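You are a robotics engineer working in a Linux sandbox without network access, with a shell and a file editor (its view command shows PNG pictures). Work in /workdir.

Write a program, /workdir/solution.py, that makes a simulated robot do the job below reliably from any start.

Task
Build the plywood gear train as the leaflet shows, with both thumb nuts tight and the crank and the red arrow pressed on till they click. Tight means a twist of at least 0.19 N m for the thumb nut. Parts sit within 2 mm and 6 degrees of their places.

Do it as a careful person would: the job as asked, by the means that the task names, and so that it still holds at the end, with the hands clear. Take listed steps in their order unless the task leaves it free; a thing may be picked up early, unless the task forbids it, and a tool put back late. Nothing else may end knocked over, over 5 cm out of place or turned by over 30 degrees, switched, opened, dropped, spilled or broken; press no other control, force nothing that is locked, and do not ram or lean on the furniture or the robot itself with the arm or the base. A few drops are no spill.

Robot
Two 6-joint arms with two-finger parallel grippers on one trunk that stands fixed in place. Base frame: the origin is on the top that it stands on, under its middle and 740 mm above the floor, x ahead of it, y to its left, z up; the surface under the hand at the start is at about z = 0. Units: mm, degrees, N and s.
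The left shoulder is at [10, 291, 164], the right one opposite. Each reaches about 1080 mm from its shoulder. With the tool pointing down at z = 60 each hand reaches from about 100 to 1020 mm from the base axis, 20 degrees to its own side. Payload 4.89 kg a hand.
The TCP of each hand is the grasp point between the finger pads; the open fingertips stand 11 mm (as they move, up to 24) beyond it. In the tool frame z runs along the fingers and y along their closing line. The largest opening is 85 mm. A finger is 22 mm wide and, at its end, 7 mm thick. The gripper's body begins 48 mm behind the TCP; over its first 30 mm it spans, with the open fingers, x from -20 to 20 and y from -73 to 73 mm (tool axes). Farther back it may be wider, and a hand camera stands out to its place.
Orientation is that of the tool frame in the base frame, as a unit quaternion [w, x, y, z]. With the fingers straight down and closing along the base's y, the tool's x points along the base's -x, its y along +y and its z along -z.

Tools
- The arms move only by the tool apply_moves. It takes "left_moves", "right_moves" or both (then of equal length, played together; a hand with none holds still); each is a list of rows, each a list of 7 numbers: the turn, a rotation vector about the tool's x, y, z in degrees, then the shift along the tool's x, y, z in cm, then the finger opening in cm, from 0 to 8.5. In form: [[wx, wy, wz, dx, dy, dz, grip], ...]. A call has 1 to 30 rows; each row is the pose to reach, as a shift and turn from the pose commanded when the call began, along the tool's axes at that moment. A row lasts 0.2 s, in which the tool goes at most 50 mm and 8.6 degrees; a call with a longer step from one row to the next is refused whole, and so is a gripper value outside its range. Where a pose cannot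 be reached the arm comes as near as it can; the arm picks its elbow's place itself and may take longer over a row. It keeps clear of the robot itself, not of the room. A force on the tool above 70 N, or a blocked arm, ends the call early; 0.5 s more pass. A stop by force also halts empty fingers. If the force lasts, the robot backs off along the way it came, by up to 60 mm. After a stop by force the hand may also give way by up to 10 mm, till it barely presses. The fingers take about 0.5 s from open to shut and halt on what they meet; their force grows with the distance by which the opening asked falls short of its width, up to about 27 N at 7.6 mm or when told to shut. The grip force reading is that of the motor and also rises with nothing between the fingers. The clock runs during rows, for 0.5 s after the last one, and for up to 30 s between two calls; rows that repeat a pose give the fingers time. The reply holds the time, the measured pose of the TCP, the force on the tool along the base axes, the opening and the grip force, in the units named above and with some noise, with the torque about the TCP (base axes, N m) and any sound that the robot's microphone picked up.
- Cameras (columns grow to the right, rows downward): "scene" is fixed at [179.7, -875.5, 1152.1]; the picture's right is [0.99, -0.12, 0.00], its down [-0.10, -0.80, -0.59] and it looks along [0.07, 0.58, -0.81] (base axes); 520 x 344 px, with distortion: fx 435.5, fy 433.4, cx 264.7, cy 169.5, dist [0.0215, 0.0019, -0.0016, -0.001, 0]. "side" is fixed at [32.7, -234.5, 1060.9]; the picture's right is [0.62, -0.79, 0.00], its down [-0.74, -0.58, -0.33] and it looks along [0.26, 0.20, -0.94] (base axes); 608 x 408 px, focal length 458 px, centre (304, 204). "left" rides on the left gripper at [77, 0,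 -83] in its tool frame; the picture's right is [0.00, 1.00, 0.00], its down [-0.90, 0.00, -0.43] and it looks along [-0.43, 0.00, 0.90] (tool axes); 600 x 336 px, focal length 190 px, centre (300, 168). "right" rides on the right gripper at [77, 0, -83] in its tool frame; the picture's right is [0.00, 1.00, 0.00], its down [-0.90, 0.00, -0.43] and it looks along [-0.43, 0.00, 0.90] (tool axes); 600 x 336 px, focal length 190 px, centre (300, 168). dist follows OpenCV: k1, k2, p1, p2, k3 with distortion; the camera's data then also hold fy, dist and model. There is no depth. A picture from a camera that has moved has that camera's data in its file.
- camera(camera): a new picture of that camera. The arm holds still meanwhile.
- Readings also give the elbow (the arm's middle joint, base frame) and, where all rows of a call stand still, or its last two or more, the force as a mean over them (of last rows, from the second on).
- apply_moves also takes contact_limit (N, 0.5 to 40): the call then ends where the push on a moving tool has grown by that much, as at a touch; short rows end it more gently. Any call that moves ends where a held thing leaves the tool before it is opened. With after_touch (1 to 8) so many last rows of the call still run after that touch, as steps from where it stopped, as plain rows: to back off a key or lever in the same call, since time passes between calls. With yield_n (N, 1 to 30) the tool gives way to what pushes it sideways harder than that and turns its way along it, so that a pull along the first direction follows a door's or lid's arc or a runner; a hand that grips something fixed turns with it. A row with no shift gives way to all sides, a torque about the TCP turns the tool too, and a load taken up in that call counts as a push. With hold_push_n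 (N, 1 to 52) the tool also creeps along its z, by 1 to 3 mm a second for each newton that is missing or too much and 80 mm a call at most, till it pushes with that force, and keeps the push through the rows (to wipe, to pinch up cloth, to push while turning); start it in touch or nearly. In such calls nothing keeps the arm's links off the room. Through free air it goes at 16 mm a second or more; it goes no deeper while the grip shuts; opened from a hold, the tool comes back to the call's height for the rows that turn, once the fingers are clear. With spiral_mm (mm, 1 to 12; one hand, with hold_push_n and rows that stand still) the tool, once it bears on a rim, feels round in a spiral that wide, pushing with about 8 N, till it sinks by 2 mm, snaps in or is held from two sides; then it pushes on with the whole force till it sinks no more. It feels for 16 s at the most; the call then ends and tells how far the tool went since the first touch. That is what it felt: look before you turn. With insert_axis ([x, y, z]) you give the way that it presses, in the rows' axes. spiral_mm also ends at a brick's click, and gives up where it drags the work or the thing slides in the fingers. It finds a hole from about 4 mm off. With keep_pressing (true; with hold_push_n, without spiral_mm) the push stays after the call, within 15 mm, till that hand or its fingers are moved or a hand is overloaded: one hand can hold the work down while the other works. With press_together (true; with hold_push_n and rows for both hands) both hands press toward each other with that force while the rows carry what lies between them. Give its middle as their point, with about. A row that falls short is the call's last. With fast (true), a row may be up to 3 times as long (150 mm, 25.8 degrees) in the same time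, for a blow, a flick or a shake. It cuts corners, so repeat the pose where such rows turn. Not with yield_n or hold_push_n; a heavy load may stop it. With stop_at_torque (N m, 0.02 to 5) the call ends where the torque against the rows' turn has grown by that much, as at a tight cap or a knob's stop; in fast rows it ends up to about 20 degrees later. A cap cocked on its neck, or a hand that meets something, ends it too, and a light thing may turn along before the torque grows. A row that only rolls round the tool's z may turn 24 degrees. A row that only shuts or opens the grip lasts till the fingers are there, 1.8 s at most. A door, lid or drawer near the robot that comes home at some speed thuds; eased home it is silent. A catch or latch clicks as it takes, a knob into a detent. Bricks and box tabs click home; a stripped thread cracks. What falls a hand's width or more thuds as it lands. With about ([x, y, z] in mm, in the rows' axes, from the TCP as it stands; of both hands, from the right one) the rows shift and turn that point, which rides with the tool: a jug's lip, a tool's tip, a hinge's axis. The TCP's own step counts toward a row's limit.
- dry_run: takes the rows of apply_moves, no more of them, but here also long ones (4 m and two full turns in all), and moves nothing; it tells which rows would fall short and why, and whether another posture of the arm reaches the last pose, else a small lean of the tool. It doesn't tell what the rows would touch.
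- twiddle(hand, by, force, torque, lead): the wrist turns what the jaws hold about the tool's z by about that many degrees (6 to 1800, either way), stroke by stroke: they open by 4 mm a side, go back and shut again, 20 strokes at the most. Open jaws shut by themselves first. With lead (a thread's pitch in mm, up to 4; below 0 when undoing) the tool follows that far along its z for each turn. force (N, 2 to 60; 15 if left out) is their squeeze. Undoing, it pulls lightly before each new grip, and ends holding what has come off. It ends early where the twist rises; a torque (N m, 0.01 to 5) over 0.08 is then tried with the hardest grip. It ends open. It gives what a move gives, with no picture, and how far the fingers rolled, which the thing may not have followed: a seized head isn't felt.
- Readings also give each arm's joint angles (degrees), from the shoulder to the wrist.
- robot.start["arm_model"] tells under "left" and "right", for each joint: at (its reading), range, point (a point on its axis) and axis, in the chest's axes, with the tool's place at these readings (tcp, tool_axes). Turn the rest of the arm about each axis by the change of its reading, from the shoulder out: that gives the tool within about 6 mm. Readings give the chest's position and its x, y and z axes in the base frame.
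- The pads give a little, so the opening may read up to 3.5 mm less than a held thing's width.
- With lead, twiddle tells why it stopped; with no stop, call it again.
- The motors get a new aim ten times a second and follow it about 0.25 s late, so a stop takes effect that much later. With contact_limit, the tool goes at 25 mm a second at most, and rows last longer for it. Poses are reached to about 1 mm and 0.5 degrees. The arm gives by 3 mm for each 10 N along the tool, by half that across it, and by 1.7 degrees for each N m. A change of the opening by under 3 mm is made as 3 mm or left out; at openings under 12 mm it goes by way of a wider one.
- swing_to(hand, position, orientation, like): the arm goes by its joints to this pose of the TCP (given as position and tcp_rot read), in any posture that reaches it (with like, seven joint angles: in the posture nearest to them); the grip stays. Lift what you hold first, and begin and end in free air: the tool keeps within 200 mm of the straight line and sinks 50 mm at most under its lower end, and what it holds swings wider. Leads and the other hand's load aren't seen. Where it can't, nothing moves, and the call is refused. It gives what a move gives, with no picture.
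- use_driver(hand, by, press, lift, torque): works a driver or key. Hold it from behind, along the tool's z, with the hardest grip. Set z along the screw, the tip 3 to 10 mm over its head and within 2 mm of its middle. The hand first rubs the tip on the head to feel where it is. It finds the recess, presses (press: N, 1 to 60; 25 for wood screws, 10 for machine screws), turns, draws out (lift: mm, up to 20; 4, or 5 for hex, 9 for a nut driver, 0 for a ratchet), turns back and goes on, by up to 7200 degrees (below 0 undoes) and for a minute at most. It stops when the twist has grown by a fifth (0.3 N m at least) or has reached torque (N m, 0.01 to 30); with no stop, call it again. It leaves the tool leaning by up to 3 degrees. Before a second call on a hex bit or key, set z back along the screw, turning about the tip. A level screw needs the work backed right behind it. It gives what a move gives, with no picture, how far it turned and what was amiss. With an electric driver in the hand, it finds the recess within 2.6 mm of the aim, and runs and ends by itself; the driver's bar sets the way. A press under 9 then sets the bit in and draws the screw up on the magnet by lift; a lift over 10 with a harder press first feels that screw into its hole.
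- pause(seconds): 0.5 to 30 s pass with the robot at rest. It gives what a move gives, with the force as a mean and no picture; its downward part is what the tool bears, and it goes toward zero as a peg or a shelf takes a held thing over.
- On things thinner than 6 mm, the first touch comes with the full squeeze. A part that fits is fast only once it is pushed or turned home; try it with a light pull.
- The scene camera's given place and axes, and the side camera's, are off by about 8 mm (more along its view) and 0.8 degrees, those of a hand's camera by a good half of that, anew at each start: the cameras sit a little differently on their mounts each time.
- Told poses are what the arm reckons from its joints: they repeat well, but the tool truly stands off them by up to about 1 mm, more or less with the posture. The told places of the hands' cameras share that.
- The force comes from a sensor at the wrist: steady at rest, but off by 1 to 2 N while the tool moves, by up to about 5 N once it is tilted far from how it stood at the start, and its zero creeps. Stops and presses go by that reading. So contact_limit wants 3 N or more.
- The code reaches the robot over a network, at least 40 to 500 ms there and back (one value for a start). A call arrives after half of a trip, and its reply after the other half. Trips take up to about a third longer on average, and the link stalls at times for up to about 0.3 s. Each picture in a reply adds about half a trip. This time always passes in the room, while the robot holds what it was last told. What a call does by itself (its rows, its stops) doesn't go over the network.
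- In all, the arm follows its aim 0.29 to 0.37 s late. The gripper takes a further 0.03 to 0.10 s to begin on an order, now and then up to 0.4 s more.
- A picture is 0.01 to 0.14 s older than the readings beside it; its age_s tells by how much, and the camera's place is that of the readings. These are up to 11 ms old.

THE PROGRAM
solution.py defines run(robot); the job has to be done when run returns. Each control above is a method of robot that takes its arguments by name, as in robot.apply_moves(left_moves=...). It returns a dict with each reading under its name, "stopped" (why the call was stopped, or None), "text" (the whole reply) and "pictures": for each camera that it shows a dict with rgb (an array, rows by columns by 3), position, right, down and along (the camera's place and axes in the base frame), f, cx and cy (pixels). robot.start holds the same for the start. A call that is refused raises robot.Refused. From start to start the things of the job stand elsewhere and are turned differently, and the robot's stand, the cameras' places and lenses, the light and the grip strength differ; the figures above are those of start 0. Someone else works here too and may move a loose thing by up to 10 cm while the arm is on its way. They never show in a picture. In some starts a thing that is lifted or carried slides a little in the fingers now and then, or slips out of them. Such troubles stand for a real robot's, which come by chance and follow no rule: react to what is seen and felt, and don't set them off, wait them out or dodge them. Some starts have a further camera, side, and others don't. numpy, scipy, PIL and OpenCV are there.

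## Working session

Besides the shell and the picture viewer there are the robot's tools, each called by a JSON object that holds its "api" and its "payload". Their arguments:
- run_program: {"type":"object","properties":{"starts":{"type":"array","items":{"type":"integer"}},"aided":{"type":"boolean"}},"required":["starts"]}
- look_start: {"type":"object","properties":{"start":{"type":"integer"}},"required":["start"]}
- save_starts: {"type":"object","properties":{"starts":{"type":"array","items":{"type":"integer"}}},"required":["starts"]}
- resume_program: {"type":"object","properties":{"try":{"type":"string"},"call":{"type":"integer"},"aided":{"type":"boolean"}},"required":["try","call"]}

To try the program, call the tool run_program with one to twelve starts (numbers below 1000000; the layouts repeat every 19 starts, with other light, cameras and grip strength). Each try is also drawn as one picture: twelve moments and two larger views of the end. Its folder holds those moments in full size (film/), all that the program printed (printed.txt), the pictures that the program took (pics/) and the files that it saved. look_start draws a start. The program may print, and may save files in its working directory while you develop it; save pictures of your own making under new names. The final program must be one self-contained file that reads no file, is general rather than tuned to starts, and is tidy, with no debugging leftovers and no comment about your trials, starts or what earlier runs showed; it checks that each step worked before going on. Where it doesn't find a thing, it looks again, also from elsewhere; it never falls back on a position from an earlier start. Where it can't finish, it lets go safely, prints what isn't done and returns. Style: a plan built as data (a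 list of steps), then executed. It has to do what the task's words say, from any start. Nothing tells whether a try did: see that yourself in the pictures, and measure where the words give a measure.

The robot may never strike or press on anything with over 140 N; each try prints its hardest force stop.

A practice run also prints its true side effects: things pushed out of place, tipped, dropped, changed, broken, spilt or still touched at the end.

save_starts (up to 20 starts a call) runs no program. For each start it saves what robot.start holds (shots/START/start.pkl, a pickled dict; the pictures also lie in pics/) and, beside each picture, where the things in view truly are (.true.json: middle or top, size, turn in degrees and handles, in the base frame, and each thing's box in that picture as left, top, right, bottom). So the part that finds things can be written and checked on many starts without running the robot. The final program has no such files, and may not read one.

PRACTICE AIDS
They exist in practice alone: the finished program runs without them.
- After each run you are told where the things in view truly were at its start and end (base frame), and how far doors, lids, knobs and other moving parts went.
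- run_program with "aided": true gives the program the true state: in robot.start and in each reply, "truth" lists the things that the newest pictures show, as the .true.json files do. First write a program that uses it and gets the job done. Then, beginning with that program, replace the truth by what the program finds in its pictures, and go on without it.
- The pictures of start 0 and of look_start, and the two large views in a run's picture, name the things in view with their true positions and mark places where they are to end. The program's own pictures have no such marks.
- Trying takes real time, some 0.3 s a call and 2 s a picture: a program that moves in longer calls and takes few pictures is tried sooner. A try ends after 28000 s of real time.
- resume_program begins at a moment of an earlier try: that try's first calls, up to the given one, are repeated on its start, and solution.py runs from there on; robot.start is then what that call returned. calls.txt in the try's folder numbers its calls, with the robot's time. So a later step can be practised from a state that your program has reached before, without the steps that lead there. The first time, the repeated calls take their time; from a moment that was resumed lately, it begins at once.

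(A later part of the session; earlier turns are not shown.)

```bash
cd /workdir; cat src/h_skills.py; cat src/i_plan.py
```

```text
# ----------------------------------------------------------------------------
# Taking parts and fitting them.
# ----------------------------------------------------------------------------

TRIES = 8
HOVER = 108.0               # a load stays above this until the base has been seen again
TOUCH = 6.0                 # N
PUSHES = (14, 26, 38, 52)   # N, one after the other till a hub clicks
TIGHT = 0.27                # N m
ASKEW = 3.0                 # the arrow and the crank may point off by less than this
HANGING = 0.4               # how sure a find on a pin has to be
DOWN = 2.5                  # a part that is seen higher above its seat is not down
THREAD = 1.0                # mm a turn
WIGGLES = (1.5, -1.5, 3, -3, 4.5, -4.5, 7, -7, 10)  # turns that are tried where teeth stand on teeth
IN_HAND = (3, 1, 0.3, 0.3, 1, 3)                    # how far a load may lie off in the fingers,
SLID = (5, 1, 2, 0.5, 8, 3)                         # how far if it has slid (with z along the camera's ray),
ON_PIN = (0.4, 0.4, 5, 0.5, 0.5, 5)                 # and how far a part on its pin


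@dataclass(eq=False)
class Step:
    """A part and its seat."""
    kind: Kind
    where: str
    x: float                    # along the base
    z: float                    # the height of the part's underside
    entry: float                # the height at which it meets its pin
    driver: float = None        # the axle whose gear it meshes with or sits on
    fasten: object = None       # what is done once it has slid down
    proud: float = 0.0          # how far above its seat it stands till then
    rocking: tuple = ()         # turns to both sides, which leave the drive pinion in the middle of the train's play

    def __str__(self):
        return f"the {self.kind.name} {self.where}"


class Handler(Planner):
    """Takes parts, sees how they lie in the hand, and sets them down."""

    def way_in(self, part, move):
        """The pose from which the hand can go straight to the part, or None. Beside the arm's foot,
        the way along the tool's own axis may be in reach where the usual, steeper one is not."""
        arm, tool, solids = move.arm, part.pose @ move.grasp, self.solids(part)
        usual, flatter = backed(tool, APPROACH - 10, self.on_base(part)), tool @ shift(0, 0, -45)
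        if self.in_reach(arm, creeping(arm.aim, usual, tool)):
            return usual
        way = creeping(arm.aim, flatter, tool)
        hand = placed(way, hand_balls(move.opening))
        load = placed(way[:-2] @ inverse(move.grasp), part.kind.balls)
        clear = solid_gaps(hand, solids + part.solids()).min() > SPARE / 2 and solid_gaps(load, solids).min() > 0
        return flatter if clear and not self.on_base(part) and self.in_reach(arm, way) else None

    def seize(self, part, move, views):
        """Brings the hand to the part, with a last look on the way, and shuts it.
        Returns False, with nothing touched, where the hand can't get there."""
        arm, kind, upward = move.arm, part.kind, self.on_base(part)
        self.park(self.other(arm))
        self.set_grip(arm, move.opening)
        self.failed.append(part.pose @ move.grasp)      # till it has worked
        if not self.go(arm, backed(part.pose @ move.grasp, APPROACH, upward)):
            return False
        view, solids = self.picture(arm), self.solids(part)
        pose, support = fit(kind, part.pose, [view], solids, FLAT)
        if support > 0.2 and norm(apply(pose, kind.middle) - part.middle) < 3.5:
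            spread = FLAT if off_level(part.pose) < 4 else FREE
            part.pose, _ = fit(kind, pose, [view, view, *views], solids, spread, (1.5, 1, 1))
        elif len(self.failed) < 3:
            raise Trouble(f"the {kind.name} seems to have moved")
        tool, move.via = part.pose @ move.grasp, self.way_in(part, move)
        if move.via is None:
            self.barred.append(self.failed.pop())
            return False
        self.feel(arm, tool, TOUCH, move.via)
        if norm(arm.pose[:3, 3] - tool[:3, 3]) < 3:
            self.set_grip(arm, 0)
        if arm.grip or not -4.5 < arm.opening - move.width < 2.5:
            self.set_grip(arm, move.opening)
            self.glide(arm, backed(tool, APPROACH, upward), via=move.via)
            raise Trouble(f"the fingers did not close on the {kind.name} as they should")
        self.failed.pop()
        arm.load, arm.origin, arm.span = part, part.pose, move.width
        arm.hold = inverse(arm.pose) @ part.pose
        arm.hold[1, 3] = inverse(move.grasp)[1, 3]
        return True

    def drag(self, part):
        """Draws a part that no grasp fits into the open."""
        for arm, tool, way in itertools.islice(self.drags(part), 6):
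            self.park(self.other(arm))
            self.set_grip(arm, 0)
            if self.go(arm, backed(tool, APPROACH, True)):
                if self.feel(arm, backed(tool, -3, True), 4) and arm.pose[2, 3] < tool[2, 3] + 3:
                    self.play(arm, [arm.aim] * 3 + list(straight(arm.aim, way @ arm.aim, 3)), hold_push_n=TOUCH)
                    part.pose = way @ part.pose
                self.rise(arm)
                return self.set_grip(arm, OPEN / 2)

    def take(self, part, seat, views):
        """Lifts the part by the best grasp that the hand can get to. Returns the move that it belongs to."""
        for _ in range(12):
            move = self.choose_move(part, seat)
            if move is None:
                self.drag(part)
                raise Trouble(f"neither hand could take the {part.kind.name} where it lay")
            if self.seize(part, move, views):
                self.glide(move.arm, backed(part.pose @ move.grasp, APPROACH, self.on_base(part)), via=move.via)
                return move
        raise Trouble(f"there is no clear way to the {part.kind.name}")

    def see_load(self, view):
        """Finds how the load lies in the hand. Returns how well that fits."""
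        arm = view.arm
        kind, expected = arm.load.kind, view.tool @ arm.hold
        axes = view.tool @ shift(apply(arm.hold, kind.middle))
        pose, support = fit(kind, expected, [view], (), IN_HAND, axes=axes)
        axes = axes @ turn(aligning(Z, (apply(arm.hold, kind.middle) - arm.mount[:3, 3]) * (1, 0, 1)))
        slides = [axes @ nudge([across, 0, 0, 0, pitch, 0]) @ inverse(axes) @ expected
                  for across, pitch in itertools.product((0, -3.5, 3.5, -7, 7), (0, -8, 8))]
        slid, better = best_fit(kind, slides, [view], (), SLID, (3, 2, 1.5, 1, 1, 1), axes)
        if better > support + MARGIN:
            pose, support = slid, better
        arm.load.pose, arm.hold = pose, inverse(view.tool) @ pose
        return support

    def release(self, arm):
        part, arm.load = arm.load, None
        part.pose = arm.pose @ arm.hold
        self.set_grip(arm, arm.span + RELEASE)

    def rise(self, arm):
        """Draws the hand straight up, also from a push; where the arm's foot is in the way, along its own axis."""
        if not self.follow(arm, straight(arm.aim, backed(arm.aim, APPROACH, True)), 25):
            self.follow(arm, straight(arm.aim, arm.aim @ shift(0, 0, -45)), 25)

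    def carry(self, arm, tool, above):
        """Brings the load to that far above a pose of the tool."""
        if not self.go(arm, backed(tool, above, True)):
            self.barred.append(tool)
            raise Trouble(f"there is no clear way for the {arm.load.kind.name}")

    def set_down(self, arm, goal):
        self.carry(arm, goal @ inverse(arm.hold), APPROACH)
        self.see_load(self.picture(arm))
        tool = goal @ inverse(arm.hold)
        self.feel(arm, backed(tool, -3, True), 4, backed(tool, APPROACH - 10, True))
        self.release(arm)
        self.rise(arm)

    def recover(self):
        """Gets the hands clear, and puts a load back where it was taken."""
        for arm in self.arms:
            for _ in range(2):
                with contextlib.suppress(Trouble):
                    if arm.load in self.fitted.values():
                        self.release(arm)
                    if arm.pose[2, 3] < 160:
                        self.rise(arm)
                    if arm.load:
                        self.set_down(arm, arm.origin)
                    break


class Builder(Handler):
    """Fits parts on the base."""

    def __init__(self, robot):
        super().__init__(robot)
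        self.done = set()
        self.tries = collections.Counter()

    def gear_on(self, axle):
        return next(part for step, part in self.fitted.items() if step.x == axle and step.kind in GEARS)

    def seat(self, step, driven=True):
        """Where the step's part belongs, turned to suit the gear that drives it."""
        spin = 0.0
        if driven and step.driver is not None:
            spin = yaw_of(self.gear_on(step.driver).pose) - yaw_of(self.base.pose)
            spin = -wrap(spin, 36) / RATIO if step.kind in GEARS else wrap(spin, 90)
        return self.base.pose @ flat(step.x, 0, step.z, spin)

    def over(self, arm, step, twin, z):
        """The tool's pose with the load over its seat at that height."""
        return shift(0, 0, z - step.z) @ self.seat(step) @ twin @ inverse(arm.hold)

    @staticmethod
    def height(kind, pose):
        """How high the underside of an upright part is."""
        return apply(pose, kind.middle)[2] - kind.middle[2]

    def read_shaft(self, gear):
        """Finds how a fitted gear and its square are turned."""
        views = self.look_round(self.nearest_arm(gear.middle), apply(gear.pose, (gear.kind.height - 8) * Z))
        self.check_base(views)
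        self.refit_spin(gear, views, np.arange(-0.5, 0.5, 0.25) * TOOTH[gear.kind])
        gear.pose = read_square(gear, views, self.solids(gear))

    def refit_spin(self, gear, views, spins=(0,)):
        """Fits how a part on its axle is turned, starting from each of the spins. Returns whether it is seen."""
        fits = [fit(gear.kind, gear.pose @ turn(spin * Z), views, self.solids(gear), (0.3, 0.3, 0.3, 0.01, 0.01, 5))
                for spin in spins]
        pose, support = max(fits, key=lambda result: result[1])
        if support > FAIR_FIT:
            gear.pose = gear.pose @ turn(wrap(yaw_of(pose) - yaw_of(gear.pose)) * Z)
        return support > FAIR_FIT

    def line_up(self, arm, step):
        """Sees how the load, the base and the driving gear stand."""
        view = self.picture(arm)
        if self.see_load(view) < 0.15:
            raise Trouble(f"the {step.kind.name} has turned in the fingers")
        self.check_base([view])
        if step.driver is not None:
            self.refit_spin(self.gear_on(step.driver), [view])

    def bring_over(self, arm, step, twin):
        """Brings the load to just above its pin."""
        self.carry(arm, self.over(arm, step, twin, step.z), HOVER - step.z)
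        self.line_up(arm, step)
        self.feel(arm, self.over(arm, step, twin, step.entry + 7), 4, self.over(arm, step, twin, HOVER - 3))
        self.line_up(arm, step)

    def lower(self, arm, step, tool):
        """Slides the load down from that pose of the tool. It feels for the pin where the load bears
        on a rim, and turns a gear a little where it stands on teeth."""
        rest, wiggles, spirals = step.z + step.proud, [0, *WIGGLES], 3
        while True:
            way = max(0, self.height(step.kind, tool @ arm.hold) - rest + 1)
            self.feel(arm, backed(tool, -way, True), TOUCH + 2, tool)
            above = self.height(step.kind, arm.pose @ arm.hold) - rest
            if above < 1.8:
                return
            if step.kind in GEARS and step.driver is not None and 3.5 < above < 8.5 and len(wiggles) > 1:
                self.feel(arm, backed(arm.aim, 2, True), TOUCH)
                tool = about((arm.aim @ arm.hold)[:3, 3], (wiggles[1] - wiggles.pop(0)) * Z) @ arm.aim
            elif spirals:
                self.play(arm, [arm.aim] * 3, hold_push_n=8, spiral_mm=4, insert_axis=(-arm.pose[2, :3]).tolist())
                tool, spirals = arm.aim, spirals - 1
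            elif above < min(6, step.entry - rest - 4):
                return
            else:
                raise Trouble(f"the {step.kind.name} does not go down")

    def straighten(self, arm, step, twin):
        """Turns the load on its pin to lie as the leaflet shows. The gear that drives it turns along."""
        pose, gear = arm.aim @ arm.hold, self.gear_on(step.driver)
        spin = wrap(yaw_of(self.seat(step, False) @ twin) - yaw_of(pose))
        start = backed(arm.aim, 0.3, True)
        for beyond in (*step.rocking, 0):
            self.feel(arm, about(pose[:3, 3], (spin + beyond) * Z) @ start, TOUCH)
        gear.pose = gear.pose @ turn(spin * (-RATIO if step.kind in GEARS else 1) * Z)

    def find_on_pin(self, step, part, views, least=FAIR_FIT):
        """Finds a part on its pin. Returns how far above its seat it is, or None if it is not seen there."""
        if not views:
            return None
        self.refit_base(views[-1])
        kind, seat, upright = part.kind, self.seat(step), levelled(part.pose)
        starts = [shift(apply(seat, kind.middle + above * Z) - apply(upright, kind.middle)) @ upright
                  for above in np.arange(0, min(step.entry - step.z, 26), 3.2)]
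        pose, support = best_fit(kind, starts, views, self.solids(part), ON_PIN)
        above = self.height(kind, pose) - step.z
        if support < least or above < -2.2 or norm((apply(pose, kind.middle) - apply(seat, kind.middle))[:2]) > 2:
            return None
        part.pose = pose
        return above

    def look_at_pin(self, step):
        target = apply(self.seat(step), step.kind.middle)
        return self.look_round(self.nearest_arm(target), target, max(130, 1.6 * step.kind.radius))

    def slide_on(self, arm, step, twin):
        """Puts the load on its pin, lets go and sees that it is down; if need be, from all sides."""
        part = arm.load
        self.lower(arm, step, self.over(arm, step, twin, step.entry + 4))
        if step.driver is not None:
            self.straighten(arm, step, twin)
        self.release(arm)
        above = self.find_on_pin(step, part, [self.picture(arm)], GOOD_FIT if step.kind in GEARS else FAIR_FIT)
        self.rise(arm)
        if above is None or above > step.proud + DOWN:
            above = self.find_on_pin(step, part, self.look_at_pin(step))
        if above is None or above > step.proud + DOWN:
            raise Trouble(f"the {step.kind.name} is not down on its seat")
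        self.fitted[step] = part

    def locate(self, step):
        """The part for the step and pictures that show it. It may have been left or have fallen on its pin."""
        kind, seat = step.kind, self.seat(step)
        over = [part for part in self.loose(kind) if norm((part.pose - seat)[:2, 3]) < 8]
        views = self.look_at_pin(step) if over or self.missing(kind) else []
        if views:
            self.check_base(views)
            rest = [thing for thing in self.things if thing not in over]
            pose, sure = Search(views, rest, rest).hanging(kind, self.seat(step), step.entry)
            if sure > HANGING:
                part = Thing(kind, pose)
                if kind in TOOTH:
                    part.pose = read_square(part, views, self.solids(*over))
                self.things = [*rest, part]
                return part, views
        part = min(self.hunt(kind), key=lambda thing: norm(thing.middle - seat[:3, 3]))
        return part, self.study(part)

    def put_on(self, step):
        """Brings a part to its seat, by way of the table where one grasp won't do. Returns the arm that did."""
        for count in range(6):
            part, views = self.locate(step)
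            part.unclear &= count == 0
            seat = self.seat(step)
            move = self.take(part, seat, views)
            if move.direct:
                twin = inverse(seat) @ move.goal
                self.bring_over(move.arm, step, twin)
                self.snaps = 0
                self.slide_on(move.arm, step, twin)
                return move.arm
            self.set_down(move.arm, move.goal)
        raise Trouble(f"the {step.kind.name} can't be taken the right way")

    def stand_over(self, first, place, opening, sweep=0):
        """Brings a hand upright above the place, with room to roll by that sweep; the first one if it can.
        Returns the arm and its tool's pose at the place."""
        solids = self.solids(*self.fitted.values())
        for least, arm in itertools.product((8, -KNUCKLE_SLACK), (first, self.other(first))):
            self.park(self.other(arm))
            for swing in sorted(range(-180, 180, 15), key=abs):
                tool = pointing_down(place, arm.facing + swing)
                rolled = tool @ np.array([turn(roll * Z) for roll in range(0, sweep + 1, 15)])
                gaps = self.gaps(arm, rolled, opening, solids)
                if gaps[0] > 8 and gaps.min() > least:
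                    self.set_grip(arm, opening)
                    if self.go(arm, backed(tool, 45, True)):
                        return arm, tool
        raise Trouble("neither hand has room over the base")

    def twiddle(self, arm, **arguments):
        """Turns a nut stroke by stroke. Returns whether it got as tight as asked."""
        reply = self.call("twiddle", hand=arm.name, **arguments)
        arm.aim, arm.grip = arm.pose, arm.opening
        return "torque asked for" in reply["text"]

    def screw_down(self, arm, step):
        """Runs the nut down its thread till it is tight. One that jams on the way is turned back a little."""
        nut, width = self.fitted[step], NUT.handles[0].width
        reach = (tip_reach(width) + 3) * Z
        arm, tool = self.stand_over(arm, apply(self.seat(step), reach), width + 13, 180)
        views = [self.picture(arm)]
        self.check_base(views)
        self.find_on_pin(step, nut, views)
        tool[:3, 3] = apply(self.seat(step), reach)
        if self.feel(arm, backed(tool, self.height(NUT, nut.pose) - step.z, True), TOUCH):
            raise Trouble("the fingers do not go round the thumb nut")
        for _ in range(7):
            left = arm.pose[2, 3] - tool[2, 3]
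            tight = self.twiddle(arm, by=float(np.clip(360 * left / THREAD, 360, 1440)), torque=TIGHT,
                                 lead=THREAD if left > 0 else 0.05)
            if arm.opening < width - 3:
                del self.fitted[step]
                raise Trouble("the thumb nut is not between the fingers")
            if tight:
                seen = self.find_on_pin(step, nut, [self.picture(arm)])
                if (arm.pose[2, 3] - tool[2, 3] if seen is None else seen) < DOWN:
                    return self.rise(arm)
                self.twiddle(arm, by=-180, lead=-THREAD)
                self.set_grip(arm, width + 13)
        raise Trouble("the thumb nut does not get tight")

    def press_home(self, arm, step):
        """Presses the hub with the shut fingertips till it clicks."""
        if not self.snaps:
            arm, tool = self.stand_over(arm, apply(self.seat(step), (ARROW.height + tip_reach(0)) * Z), 0)
            self.feel(arm, backed(tool, -2, True), TOUCH)
            if not self.snaps and abs(arm.pose[2, 3] - tool[2, 3] - step.proud) > 3:
                del self.fitted[step]
                raise Trouble(f"the fingertips do not meet the {step.kind.name} where it should be")
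            for push in PUSHES:
                if not self.snaps:
                    self.play(arm, [arm.aim] * 8, hold_push_n=push)
            self.rise(arm)
        if not self.snaps:
            raise Trouble(f"the {step.kind.name} does not click")
        self.true_up()

    def true_up(self):
        """Sees to it that the arrow and the crank point as the leaflet shows. Either may turn the other."""
        pointers = [step for step in self.fitted if step.fasten is Builder.press_home]
        for _ in range(4):
            if not sum(map(self.point, pointers)):
                return
        raise Trouble("the arrow and the crank do not point the same way")

    def point(self, step):
        """Looks where a part on a square points, and turns it if it is off. Returns whether it was."""
        part, views = self.fitted[step], self.look_at_pin(step)
        self.check_base(views)
        part.pose = seat = self.seat(step, False)
        if not self.refit_spin(part, views, range(-180, 180, 10)):
            raise Trouble(f"the {step.kind.name} is not to be seen on its square")
        if abs(wrap(yaw_of(part.pose) - yaw_of(seat))) < ASKEW:
            return False
        for arm in self.arms_by_distance(part.middle):
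            move = self.direct_move(arm, part, seat)
            if move and self.seize(part, move, views):
                self.straighten(arm, step, np.eye(4))
                self.release(arm)
                self.rise(arm)
                break
        return True

    def find_fault(self, step):
        """A part may not go on because an earlier one stands too high. Looks at those that can still be lifted;
        the step of such a one counts as not done again. Returns whether there is one."""
        if step in self.fitted or any(map(self.on_base, self.loose(step.kind))):
            return False
        for earlier in reversed(list(self.fitted)):
            if earlier.fasten:
                break
            above = self.find_on_pin(earlier, self.fitted[earlier], self.look_at_pin(earlier))
            if above is not None and above > DOWN:
                print(f"{earlier}: it stands too high")
                del self.fitted[earlier]
                self.done.remove(earlier)
                return True
            if earlier.kind is not SLEEVE:
                break
        return False

    def attempt(self, step, count):
        """Has a try at the step, after that many earlier ones."""
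        self.enough, arm = FOUND * 0.9 ** max(0, count - 1), self.arms[count % 2]
        if self.base_lost:
            self.find_base_again()
        if count in (2, 5) and self.find_fault(step):
            return
        if step not in self.fitted:
            if step.fasten is Builder.press_home:
                self.read_shaft(self.gear_on(step.driver))
            arm = self.put_on(step)
        if step.fasten:
            step.fasten(self, arm, step)
        self.done.add(step)

    def carry_out(self, step):
        """Works on a step of the plan till it is done, or till an earlier one turns out not to be."""
        self.failed, self.barred = [], []
        for arm in self.arms:
            arm.caution = CAUTION
        for count in range(self.tries[step], TRIES):
            self.tries[step] += 1
            try:
                return self.attempt(step, count)
            except Trouble as trouble:
                print(f"{step}: {trouble}")
                self.recover()
        raise Trouble(f"{step} went wrong {TRIES} times")


# ----------------------------------------------------------------------------
# The plan, in the leaflet's order.
# ----------------------------------------------------------------------------

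SCREWED = {"fasten": Builder.screw_down, "proud": 5.8}
PRESSED = {"fasten": Builder.press_home, "proud": 1.2}
PLAN = [
    Step(SHORT_SPACER, "on the third axle", AXLES[2], WASHER_TOP, AXLE_TOPS[2]),
    Step(TALL_SPACER, "on the fourth axle", AXLES[3], WASHER_TOP, AXLE_TOPS[3]),
    Step(PINION, "on the first axle", AXLES[0], WASHER_TOP, AXLE_TOPS[0]),
    Step(DOUBLE_GEAR, "on the second axle", AXLES[1], WASHER_TOP, AXLE_TOPS[1], driver=AXLES[0]),
    Step(DOUBLE_GEAR, "on the third axle", AXLES[2], WASHER_TOP + 9, AXLE_TOPS[2], driver=AXLES[1]),
    Step(OUTPUT_GEAR, "on the fourth axle", AXLES[3], WASHER_TOP + 18, AXLE_TOPS[3], driver=AXLES[2]),
    Step(SLEEVE, "on the first post", POSTS[0], PLATE_TOP, POST_TOP),
    Step(SLEEVE, "on the second post", POSTS[1], PLATE_TOP, POST_TOP),
    Step(BRIDGE, "on the sleeves", 0, BRIDGE_SEAT, SQUARE_TOP),
    Step(NUT, "tight on the first post", POSTS[0], NUT_SEAT, POST_TOP, **SCREWED),
    Step(NUT, "tight on the second post", POSTS[1], NUT_SEAT, POST_TOP, **SCREWED),
    Step(ARROW, "pressed on the output gear", AXLES[3], SHOULDER, SQUARE_TOP, driver=AXLES[3], **PRESSED,
         rocking=(6.5, -6.5)),
    Step(CRANK, "pressed on the drive pinion", AXLES[0], SHOULDER, SQUARE_TOP, driver=AXLES[0], **PRESSED),
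]


def run(robot):
    builder, to_do = Builder(robot), PLAN
    try:
        builder.survey()
        while to_do:
            builder.carry_out(to_do[0])
            to_do = [step for step in PLAN if step not in builder.done]
        print("The gear train is built.")
    except Trouble as trouble:
        print(f"Stopped, because {trouble}. Not done: {'; '.join(map(str, to_do))}.")
    builder.recover()
    for arm in builder.arms:
        with contextlib.suppress(Trouble):
            builder.park(arm)
```

```bash
cd /workdir; cat src/g_grasps.py; cat src/e_rig.py
```

```text
# ----------------------------------------------------------------------------
# Choosing a grasp that serves both where a part lies and where it is to go.
# ----------------------------------------------------------------------------

APPROACH = 90.0     # a hand stops this far before a part, to look
SPARE = 1.4         # the least room for the fingertips
GOOD_GRASP = 1.1    # a part with no grasp of this worth is first set down elsewhere
SLACKS = ((13, 17), (8, 8), (5, 5))     # how much wider than a part the fingers come, and for how much there is room
RELEASE = 10.0      # the fingers open by this much to let go
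DROPS = (0, 3, 9)   # how far above the table a part may be let go


@functools.cache
def grasps(kind, handle):
    """Tool poses in the kind's frame in which the pads bear on the handle, how well they do, and a number
    that those of one direction share. They are sorted by that number, the best first."""
    tip, (low, high) = tip_reach(handle.width), handle.zone
    axis = np.outer(np.linspace(low, high, 60), Z)
    levels = [(low + high) / 2] if high - low < 24 else np.arange(low + 10, high - 5, 10)
    tools, worth, groups = [], [], []
    for pitch, level, depth, aside in itertools.product(range(-180, 180, 10), levels,
                                                        (1, 2, 3, 4.5, 6, 9, 13), range(-15, 16, 3)):
        tool = pointing_down(level * Z, 90, pitch) @ shift(aside, 0, depth - tip)
        x, _, z = apply(inverse(tool), axis).T
        bearing = ((np.abs(x) < 10.2) & (z < tip - 1.2) & (z > tip - 36)).mean() * (high - low)
        if bearing > 2.5:
            tools.append(tool)
            worth.append(min(bearing, 22) / min(high - low, 22) + depth / 100 - abs(aside) / 40)
            groups.append(pitch)
    found = []
    for closing in handle.closings:
        turned = handle.frame @ turn(closing * Z) @ np.array(tools)
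        free = solid_gaps(placed(turned, hand_balls(handle.width + 4)), kind.shape.solids, table=False) > 0.9
        found.append((turned[free], np.array(worth)[free], np.array(groups)[free] + 360 * closing))
    tools, worth, groups = map(np.concatenate, zip(*found))
    order = np.lexsort((-worth, groups))
    return tools[order], worth[order], groups[order]


def ranks(groups):
    """The place of each of these sorted numbers among its equals."""
    return np.arange(len(groups)) - np.searchsorted(groups, groups)


def settling_turns(kind, tilt):
    """Turns with that tilt from which the kind falls upright when it is let go."""
    volumes = [solid.half.prod() for solid in kind.shape.solids]
    hull = kind.hull - np.average([solid.pose[:3, 3] for solid in kind.shape.solids], 0, volumes)
    turns = []
    for way in range(0, 360 if tilt else 1, 45):
        heights = [-apply(turn(angle * toward(way)), hull)[:, 2].min() for angle in (tilt + 5, tilt + 6)]
        if not tilt or heights[1] > heights[0]:
            turns += [turn(yaw * Z) @ turn(tilt * toward(way)) for yaw in range(0, 360, 30 if tilt else 15)]
    turns += [pose @ turn(180 * X) for pose in turns if kind.reversible]
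    return np.reshape(turns, (-1, 4, 4))[:, :3, :3]


def lean_of(tools):
    return np.degrees(np.arccos(np.clip(-tools[..., 2, 2], -1, 1)))


def backed(tools, distance, upward=False):
    """The tool poses drawn back: straight up, or between that and their own axes."""
    tools = tools.copy()
    tools[..., :3, 3] += distance * (Z if upward else unit(Z - tools[..., :3, 2]))
    return tools


def unlike(tools, others, least):
    """Which tool poses differ from each of the others by that much; a radian counts as much as 100 mm."""
    apart = np.abs(tools[:, None] - np.reshape(others, (-1, 4, 4))).max(2) @ (1, 1, 1, 0.01)
    return (apart > least).all(1)


@dataclass
class Picks:
    """Grasps by which an arm can take a part by one handle, coming with the fingers that far open."""
    arm: Arm
    width: float
    opening: float
    grasps: np.ndarray
    worth: np.ndarray
    drops: tuple


@dataclass
class Move:
    """A way to take a part and a pose to bring it to."""
    arm: Arm
    width: float
    opening: float
    grasp: np.ndarray
    goal: np.ndarray
    worth: float
    direct: bool = False    # whether the goal is the part's seat
    via: np.ndarray = None  # the tool's pose from which it goes straight to the part


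class Planner(Bench):
    """Works out how to take parts, and where to set them down between two grasps."""

    def __init__(self, robot):
        super().__init__(robot)
        self.daring = 0     # how much nearer than usual a hand may come to its own arm
        self.barred = []    # tool poses that a hand has not been able to get to

    def room(self, arm, tools, shut, opening, solids, own=(), upward=False):
        """How much room the hand has on its way to each pose and as it shuts there; 0 if too little."""
        room = np.where((lean_of(tools) < 72) & unlike(tools, self.barred, 0.06), 6.0, 0)
        stages = [(0, shut, solids)] + [(back, opening, [*solids, *own]) for back in (0, APPROACH, 6, 16, 30, 55)]
        for back, width, obstacles in stages:
            left = np.flatnonzero(room)
            if len(left):
                poses = backed(tools[left], back, upward)
                if width == opening and back in (0, APPROACH, 30):
                    gaps = self.gaps(arm, poses, width, obstacles, NO_LOAD, self.daring * (back < APPROACH))
                else:
                    gaps = solid_gaps(placed(poses, hand_balls(width)), obstacles)
                room[left] = np.where(gaps < SPARE, 0, np.minimum(room[left], gaps + 2.5 * (back == 0)))
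        return room

    def picks(self, arm, part, thorough=False):
        """The ways for the arm to take the part as it lies, with the fingers wide open first.
        A thorough search tries every handle, every grasp, a still narrower opening and a higher release."""
        solids = near(self.solids(part), part.middle, 450)
        floor = Search([], self.others(part)).floor(None, part.middle[None])[0]
        handles, slacks = (part.kind.handles, SLACKS) if thorough else (part.kind.handles[:1], SLACKS[:2])
        for slack, handle in itertools.product(slacks, handles):
            grasp, worth, groups = grasps(part.kind, handle)
            tools, (opening, widest) = part.pose @ grasp, np.add(handle.width, slack)
            tips = tools[:, 2, 3] + tools[:, 2, 2] * tip_reach(handle.width)
            tips -= np.abs(tools[:, 2, :2]) @ (11, handle.width / 2 + 7)
            keep = np.flatnonzero((lean_of(tools) < 72) & (tips > floor + SPARE))
            keep = keep if thorough else keep[np.isin(ranks(groups[keep]), (0, 1, 3, 7))]
            keep = keep[unlike(tools[keep], self.failed, 0.35)]
            room, upward = np.zeros(len(tools)), self.on_base(part)
            for some in np.array_split(keep, 1 + len(keep) // 1000):
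                room[some] = self.room(arm, tools[some], handle.width, widest, solids, part.solids(), upward)
            keep = np.flatnonzero(room)
            keep = keep[ranks(groups[keep]) < 4]
            if len(keep):
                worth = worth[keep] - (lean_of(tools[keep]) / 60) ** 2 + room[keep] / 10
                yield Picks(arm, handle.width, opening, grasp[keep], worth, DROPS if thorough else DROPS[:2])

    def options(self, arm, part, thorough):
        """The picks; those of a thorough search are sorted by their worth and their room."""
        options = list(self.picks(arm, part, thorough))
        if thorough:
            options.sort(key=lambda picks: picks.width - picks.opening - 20 * picks.worth.max())
        return options

    def best_pair(self, part, picks, goals, worth):
        """The best of the picks and goals that go together, given the worth of each pair; or None."""
        solids, best = self.solids(part), None
        order = np.argsort(-worth, axis=None)[:min(3000, np.isfinite(worth).sum())]
        for first in range(0, len(order), 300):
            i, j = np.unravel_index(order[first:first + 300], worth.shape)
            if best and worth[i[0], j[0]] + 0.6 < best.worth + 0.15:
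                break
            tools = goals[j] @ picks.grasps[i]
            room = self.room(picks.arm, tools, picks.width, picks.width + RELEASE, solids, upward=True)
            total = np.where(room > 0, worth[i, j] + room / 10, -np.inf)
            k = total.argmax()
            if room[k] and (not best or total[k] > best.worth):
                best = Move(picks.arm, picks.width, picks.opening, picks.grasps[i[k]], goals[j[k]], total[k])
        return best

    def direct_move(self, arm, part, seat):
        """The best way to bring the part to its seat in one grasp, or None."""
        goals = seat @ part.kind.twins
        for picks in self.picks(arm, part):
            tools = goals[None, :, :3, :3] @ picks.grasps[:, None, :3, :3]
            lean, askew = lean_of(tools), np.abs(tools[..., 1] @ seat[:3, 0])
            worth = np.where(lean < 46, picks.worth[:, None] - (lean / 50) ** 2 - 0.4 * askew, -np.inf)
            move = self.best_pair(part, picks, goals, worth)
            if move:
                move.direct = True
                return move
        return None

    def free_spots(self, arm, part):
        """Level places with room for the part, the handiest first."""
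        grid = np.array([(x, arm.side * y, 0.0) for y in range(60, 520, 15) for x in range(200, 480, 15)])
        search = Search([], self.others(part))
        reach = part.kind.radius
        floors = search.floor(part.kind, grid[:, None] + np.column_stack([circle(reach + 12), np.zeros(24)]))
        grid[:, 2] = floors[:, 0]
        room = np.min([np.where(solid.top > grid[:, 2] + 0.1, solid.distance(grid + 8 * Z), np.inf)
                       for solid in self.solids(part)], 0) - reach
        cost = np.linalg.norm((grid - arm.front - 30 * X)[:, :2], axis=1) / 10 - np.minimum(room, 60)
        cost[(np.ptp(floors, axis=1) > 0) | (room < 18)] = np.inf
        spots = []
        for k in np.argsort(cost)[:np.isfinite(cost).sum()]:
            if len(spots) < 5 and all(norm(grid[k] - spot) > 50 for spot in spots):
                spots.append(grid[k])
        return spots

    def setting_down(self, part, options, turn_sets, before):
        """For each set of turns in order: the best way to set the part down in one of them, before that arm."""
        kind, search = part.kind, Search([], self.others(part))
        spots = self.free_spots(before, part) if options else []
        for turns in turn_sets:
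            for drop, picks, spot in itertools.product(DROPS, options, spots if len(turns) else ()):
                tools = turns[None] @ picks.grasps[:, None, :3, :3]
                lean, rolled = lean_of(tools), np.abs(tools[..., 2, 1])
                allowed = (lean < 66) & (rolled < 0.4) & (drop in picks.drops)
                goals = shift(drop * Z) @ search.resting(kind, turns, kind.middle, spot[:2])
                worth = np.where(allowed, picks.worth[:, None] - (lean / 60) ** 2, -np.inf)
                move = self.best_pair(part, picks, goals, worth)
                if move:
                    yield move
                    break

    def righting_move(self, arm, part, thorough=False, before=None):
        """A way to set the part down upright, or so nearly that it settles upright; or None."""
        turn_sets = (settling_turns(part.kind, tilt) for tilt in (0, 15, 30, 45, 60, 68))
        return next(self.setting_down(part, self.options(arm, part, thorough), turn_sets, before or arm), None)

    def clearing_moves(self, arm, part, thorough=False):
        """Ways to set the part down in the open, as it lies or on its side."""
        stances = [part.pose[None], turn(90 * X) @ part.kind.twins][:1 + (not part.kind.period)]
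        turn_sets = [(turn(yaw * Z) @ stance)[:, :3, :3] for stance in stances for yaw in range(0, 360, 30)]
        return self.setting_down(part, self.options(arm, part, thorough), turn_sets, arm)

    def preparing_move(self, arm, part, thorough=False):
        """A way to set the part down so that it can then be righted, or None."""
        lying = part.pose
        for move in self.clearing_moves(arm, part, thorough):
            part.pose = move.goal
            helps = self.righting_move(arm, part, thorough)
            part.pose = lying
            if helps:
                return move
        return None

    def prospect(self, part, move, seat):
        """The worth of the best way to the seat once the part has been set down by that move."""
        lying, part.pose = part.pose, Search([], self.others(part)).settled(part.kind, move.goal)
        moves = [self.direct_move(arm, part, seat) for arm in self.arms]
        part.pose = lying
        return max(move.worth if move else -np.inf for move in moves)

    def best_move(self, part, seat):
        """The best way to bring the part to its seat, or else to a place from where it can be; or None."""
        arm, other = self.arms_by_distance(part.middle)
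        direct = self.direct_move(arm, part, seat) or self.direct_move(other, part, seat)
        worth, can_right = direct.worth if direct else -np.inf, False
        if worth > GOOD_GRASP:
            return direct
        for taker, before in ((arm, arm), (other, other), (arm, other))[:2 if direct else 3]:
            interim = self.righting_move(taker, part, before=before)
            can_right |= interim is not None
            if interim and interim.worth > worth and self.prospect(part, interim, seat) > worth + 0.1:
                return interim
        return direct if direct or can_right else self.preparing_move(arm, part)

    def moves(self, part, seat):
        """Moves, or None, from ever wider searches: with the hand closer to its own arm, by any handle,
        and at last to any place in the open. An unclear part goes there first, to be seen better."""
        arms, self.daring = self.arms_by_distance(part.middle), 0
        if part.unclear:
            yield next(self.clearing_moves(arms[0], part), None)
        for self.daring in (0, 3, 6, 9, 12):
            yield self.best_move(part, seat)
        for search, self.daring, arm in itertools.product((self.righting_move, self.preparing_move), (0, 9), arms):
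            yield search(arm, part, True)
        for arm in arms:
            moves = list(self.clearing_moves(arm, part, True))
            yield random.choice(moves or [None])

    def choose_move(self, part, seat):
        return next(filter(None, self.moves(part, seat)), None)

    def drags(self, part):
        """Ways for shut fingertips on the part's top to draw it into the open, the best first:
        the arm, its tool's pose, and the shift."""
        hull, solids = apply(part.pose, part.kind.hull), self.solids(part)
        top = hull[hull[:, 2] > hull[:, 2].max() - 1].mean(0) + tip_reach(0) * Z
        beside = [solid for solid in solids if solid.top > hull[:, 2].min() + 1]
        ways = []
        for way, length in itertools.product(map(toward, range(0, 360, 15)), (25, 45, 70)):
            path = placed(straight(part.pose, shift(length * way) @ part.pose), part.kind.balls)
            gaps = solid_gaps(path, beside, table=False)
            if gaps.min() > -1:
                ways.append((min(gaps[-1], 20) + min(gaps.mean(), 20) / 4 - length / 8, way, length))
        ways.sort(key=lambda option: -option[0])
        for (_, way, length), ahead, arm in itertools.product(ways, (0, 7, 13), self.arms_by_distance(top)):
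            tools = np.array([pointing_down(top + ahead * way, side) for side in range(0, 360, 15)])
            room = np.min([self.room(arm, shift(share * length * way) @ tools, 0, 0, solids, upward=True)
                           for share in (0, 0.5, 1)], 0)
            if room.any():
                yield arm, tools[room.argmax()], shift(length * way)


# ----------------------------------------------------------------------------
# Moving the arms among the known things.
# ----------------------------------------------------------------------------

CRUISE = 125.0      # on longer ways, all of the hand and its load stays above this
NO_LOAD = np.zeros((0, 4))
MAST = [cylinder(56, 0, 90), box(-110, 74, -27, 27, 88, 108), box(-300, 25, -25, 25, 100, 1000)]


class Trouble(Exception):
    """Something did not go as planned."""


def straight(start, goal, step=4.0):
    """Poses on the straight way from one pose to another, without the first."""
    way, twist = goal[:3, 3] - start[:3, 3], turn_of(inverse(start) @ goal)
    count = max(1, math.ceil(max(norm(way) / step, norm(twist) / 2.5)))
    return np.array([shift(way * k / count) @ start @ turn(twist * k / count) for k in range(1, count + 1)])


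def creeping(*corners):
    """Poses in short steps through the corners that are given."""
    corners = [corner for corner in corners if corner is not None]
    return np.vstack([straight(a, b, 3.2) for a, b in zip(corners, corners[1:])])


def spaced(start, poses, stride):
    """As few of the poses as make rows of at most that stride."""
    rows, last, previous = [], start, None
    for pose in poses:
        step = inverse(last) @ pose
        if previous is not None and (norm(step[:3, 3]) > stride or norm(turn_of(step)) > 8.2):
            rows.append(previous)
            last = previous
        previous = pose
    return rows + [previous]


def rows_for(arm, poses):
    """One row for each pose. Rows count from the arm's last aim, which its readings only scatter round."""
    return {arm.name + "_moves": [[*map(float, turn_of(step)), *map(float, step[:3, 3] / 10), arm.grip / 10]
                                  for step in inverse(arm.aim) @ poses]}


class Rig:
    """The robot, and what is known of the table."""

    def __init__(self, robot):
        self.robot = robot
        self.arms = [Arm(name, robot.start) for name in ("left", "right")]
        self.things = []
        self.walls = []
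        self.snaps = 0

    def other(self, arm):
        return self.arms[arm is self.arms[0]]

    def solids(self, *but):
        feet = [cylinder(70, 0, 235, *arm.root[:2]) for arm in self.arms]
        loose = [solid for thing in self.things if thing not in but for solid in thing.solids()]
        return MAST + feet + self.walls + loose

    def call(self, control, **arguments):
        try:
            reply = getattr(self.robot, control)(**arguments)
        except self.robot.Refused as refusal:
            raise Trouble(f"the robot refused a move: {refusal}")
        self.snaps += any(sound in str(reply.get("heard")) for sound in ("snap", "click"))
        for arm in self.arms:
            arm.read(reply)
            if arm.load and arm.opening < max(arm.span - 6, 1.2):
                part, arm.load, arm.aim = arm.load, None, arm.pose
                self.let_fall(part, arm.pose @ arm.hold)
                raise Trouble(f"the {part.kind.name} slipped out of the fingers")
        return reply

    def let_fall(self, part, pose):
        """Takes a part to lie on what is beneath that pose."""
        way = straight(pose, shift(0, 0, -pose[2, 3] - part.kind.radius) @ pose, 1.0)
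        part.pose = way[np.argmax(solid_gaps(placed(way, part.kind.balls), self.solids(part)) < 0)]

    def in_reach(self, arm, poses):
        """Whether the robot itself finds that it can go through the poses."""
        with contextlib.suppress(self.robot.Refused):
            return "fall short" not in self.robot.dry_run(**rows_for(arm, poses[-30:]))["text"]
        return True

    def play(self, arm, poses, **options):
        """Moves through the poses, till something stops the hand."""
        for first in range(0, len(poses), 30):
            goals = np.array(poses[first:first + 30])
            reply = self.call("apply_moves", **rows_for(arm, goals), **options)
            aim = goals[-1]
            if reply["stopped"]:
                line = np.vstack([straight(a, b, 0.1) for a, b in zip([arm.aim, *goals], goals)])
                aim = line[np.linalg.norm(line[:, :3, 3] - arm.pose[:3, 3], axis=1).argmin()]
            miss = inverse(aim) @ arm.pose
            lost = "hold_push_n" in options or norm(miss[:3, 3]) > 2.5 or norm(turn_of(miss)) > 2
            trust = 1 if lost else 0.4 if options else 0.15
            arm.aim = rigid(aim @ nudge(trust * np.r_[miss[:3, 3], turn_of(miss)]))
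            arm.caution += 4 * ("robot's body" in reply["text"])
            if reply["stopped"] or "out of reach" in reply["text"]:
                break
        return reply

    def follow(self, arm, poses, stride=44.0):
        """Moves through free air. Returns whether the hand got to the last pose."""
        reply = self.play(arm, spaced(arm.aim, poses, stride))
        if reply["stopped"]:
            raise Trouble(f"the {arm.name} hand met something on its way")
        miss = inverse(arm.pose) @ poses[-1]
        return norm(miss[:3, 3]) < 8 and norm(turn_of(miss)) < 3

    def glide(self, arm, goal, stride=25.0, via=None):
        if not self.follow(arm, creeping(arm.aim, via, goal), stride):
            raise Trouble(f"the {arm.name} hand did not arrive")

    def feel(self, arm, goal, limit, via=None):
        """Goes slowly toward the goal. Returns whether it met something on the way."""
        met = bool(self.play(arm, creeping(arm.aim, via, goal), contact_limit=limit)["stopped"])
        if not met and norm(arm.pose[:3, 3] - goal[:3, 3]) > 6:
            raise Trouble(f"the {arm.name} hand did not arrive")
        return met

    def set_grip(self, arm, opening):
        arm.grip = float(np.clip(opening, 0, OPEN))
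        self.play(arm, [arm.aim])

    def gaps(self, arm, poses, opening, solids, load=NO_LOAD, daring=0, moving=False):
        """For each pose, the room around the hand and its load; below zero where the arm can't take it."""
        gaps = solid_gaps(placed(poses, np.vstack([hand_balls(opening), load])), solids)
        return np.where(arm.reaches(poses, load, self.other(arm), solids, daring, moving), gaps, -1000.0)

    def routes(self, arm, goal, load):
        """Ways to the goal, the shortest first: straight; up, over and down; by the arm's front, turning there;
        and the same at some distance from the arm's foot."""
        ends = np.array([arm.pose, goal])
        start, end = arm.wrist_coordinates(ends)
        hanging = np.vstack([hand_balls(arm.opening)[:56], load])[:, :3]
        lowest = min(apply(pose, hanging)[:, 2].min() for pose in ends)
        cruise = CRUISE + TOOL_LENGTH + np.linalg.norm(hanging, axis=1)[hanging[:, 2] > 0].max()
        if lowest > CRUISE or norm(goal[:2, 3] - arm.pose[:2, 3]) < 90:
            yield self.sweep(arm, [start, end], False)
        options = itertools.product((0, 350, 420), (False, True), (0, 60, 130, 210), (False, True))
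        for least, detour, rise, curved in options:
            height, above = max(start[2], end[2], cruise) + rise, []
            for place in (start, end):
                away = place[:2] - arm.root[:2]
                above.append(np.r_[arm.root[:2] + unit(away) * max(norm(away), least), height, place[3:]])
            turning = [np.r_[arm.front[:2], place[2:]] for place in above if detour]
            yield self.sweep(arm, [start, above[0], *turning, above[1], end], curved)

    @staticmethod
    def sweep(arm, corners, curved):
        """Tool poses along wrist coordinates; a curved way keeps its distance from the arm's foot."""
        way = []
        for a, b in zip(corners, corners[1:]):
            share = np.linspace(0, 1, 2 + int(norm(b[:3] - a[:3]) / 11 + np.abs(b[3:] - a[3:]).sum() / 2))[1:, None]
            leg = a + (b - a) * share
            if curved:
                p, q = (complex(*(place[:2] - arm.root[:2])) for place in (a, b))
                arc = p * (q / p) ** share[:, 0]
                leg[:, :2] = arm.root[:2] + np.column_stack([arc.real, arc.imag])
            way.append(leg)
        return arm.poses_at(np.vstack(way))

    def route(self, arm, goal):
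        """A clear way to the goal, or None."""
        load = placed(arm.hold[None], arm.load.kind.balls)[0] if arm.load else NO_LOAD
        solids = self.solids(arm.load)
        here, there = self.gaps(arm, np.array([arm.pose, goal]), arm.opening, solids, load, moving=True)
        if there < 0:
            return None
        for way in self.routes(arm, goal, load):
            gaps = self.gaps(arm, way, arm.opening, solids, load, moving=True)
            gone, left = (np.linalg.norm(way[:, :3, 3] - pose[:3, 3], axis=1) for pose in (arm.pose, goal))
            needed = np.minimum(15, np.minimum(np.where(gone < 130, here, 15), np.where(left < 130, there, 15)) - 1)
            if (gaps >= needed).all() and gaps[-1] >= 0:
                return way
        return None

    def go(self, arm, goal):
        """Travels to the goal if there is a clear way. Returns whether the hand got there."""
        for _ in range(3):
            way = self.route(arm, goal)
            if way is None:
                break
            if self.follow(arm, way):
                return True
        return False
```

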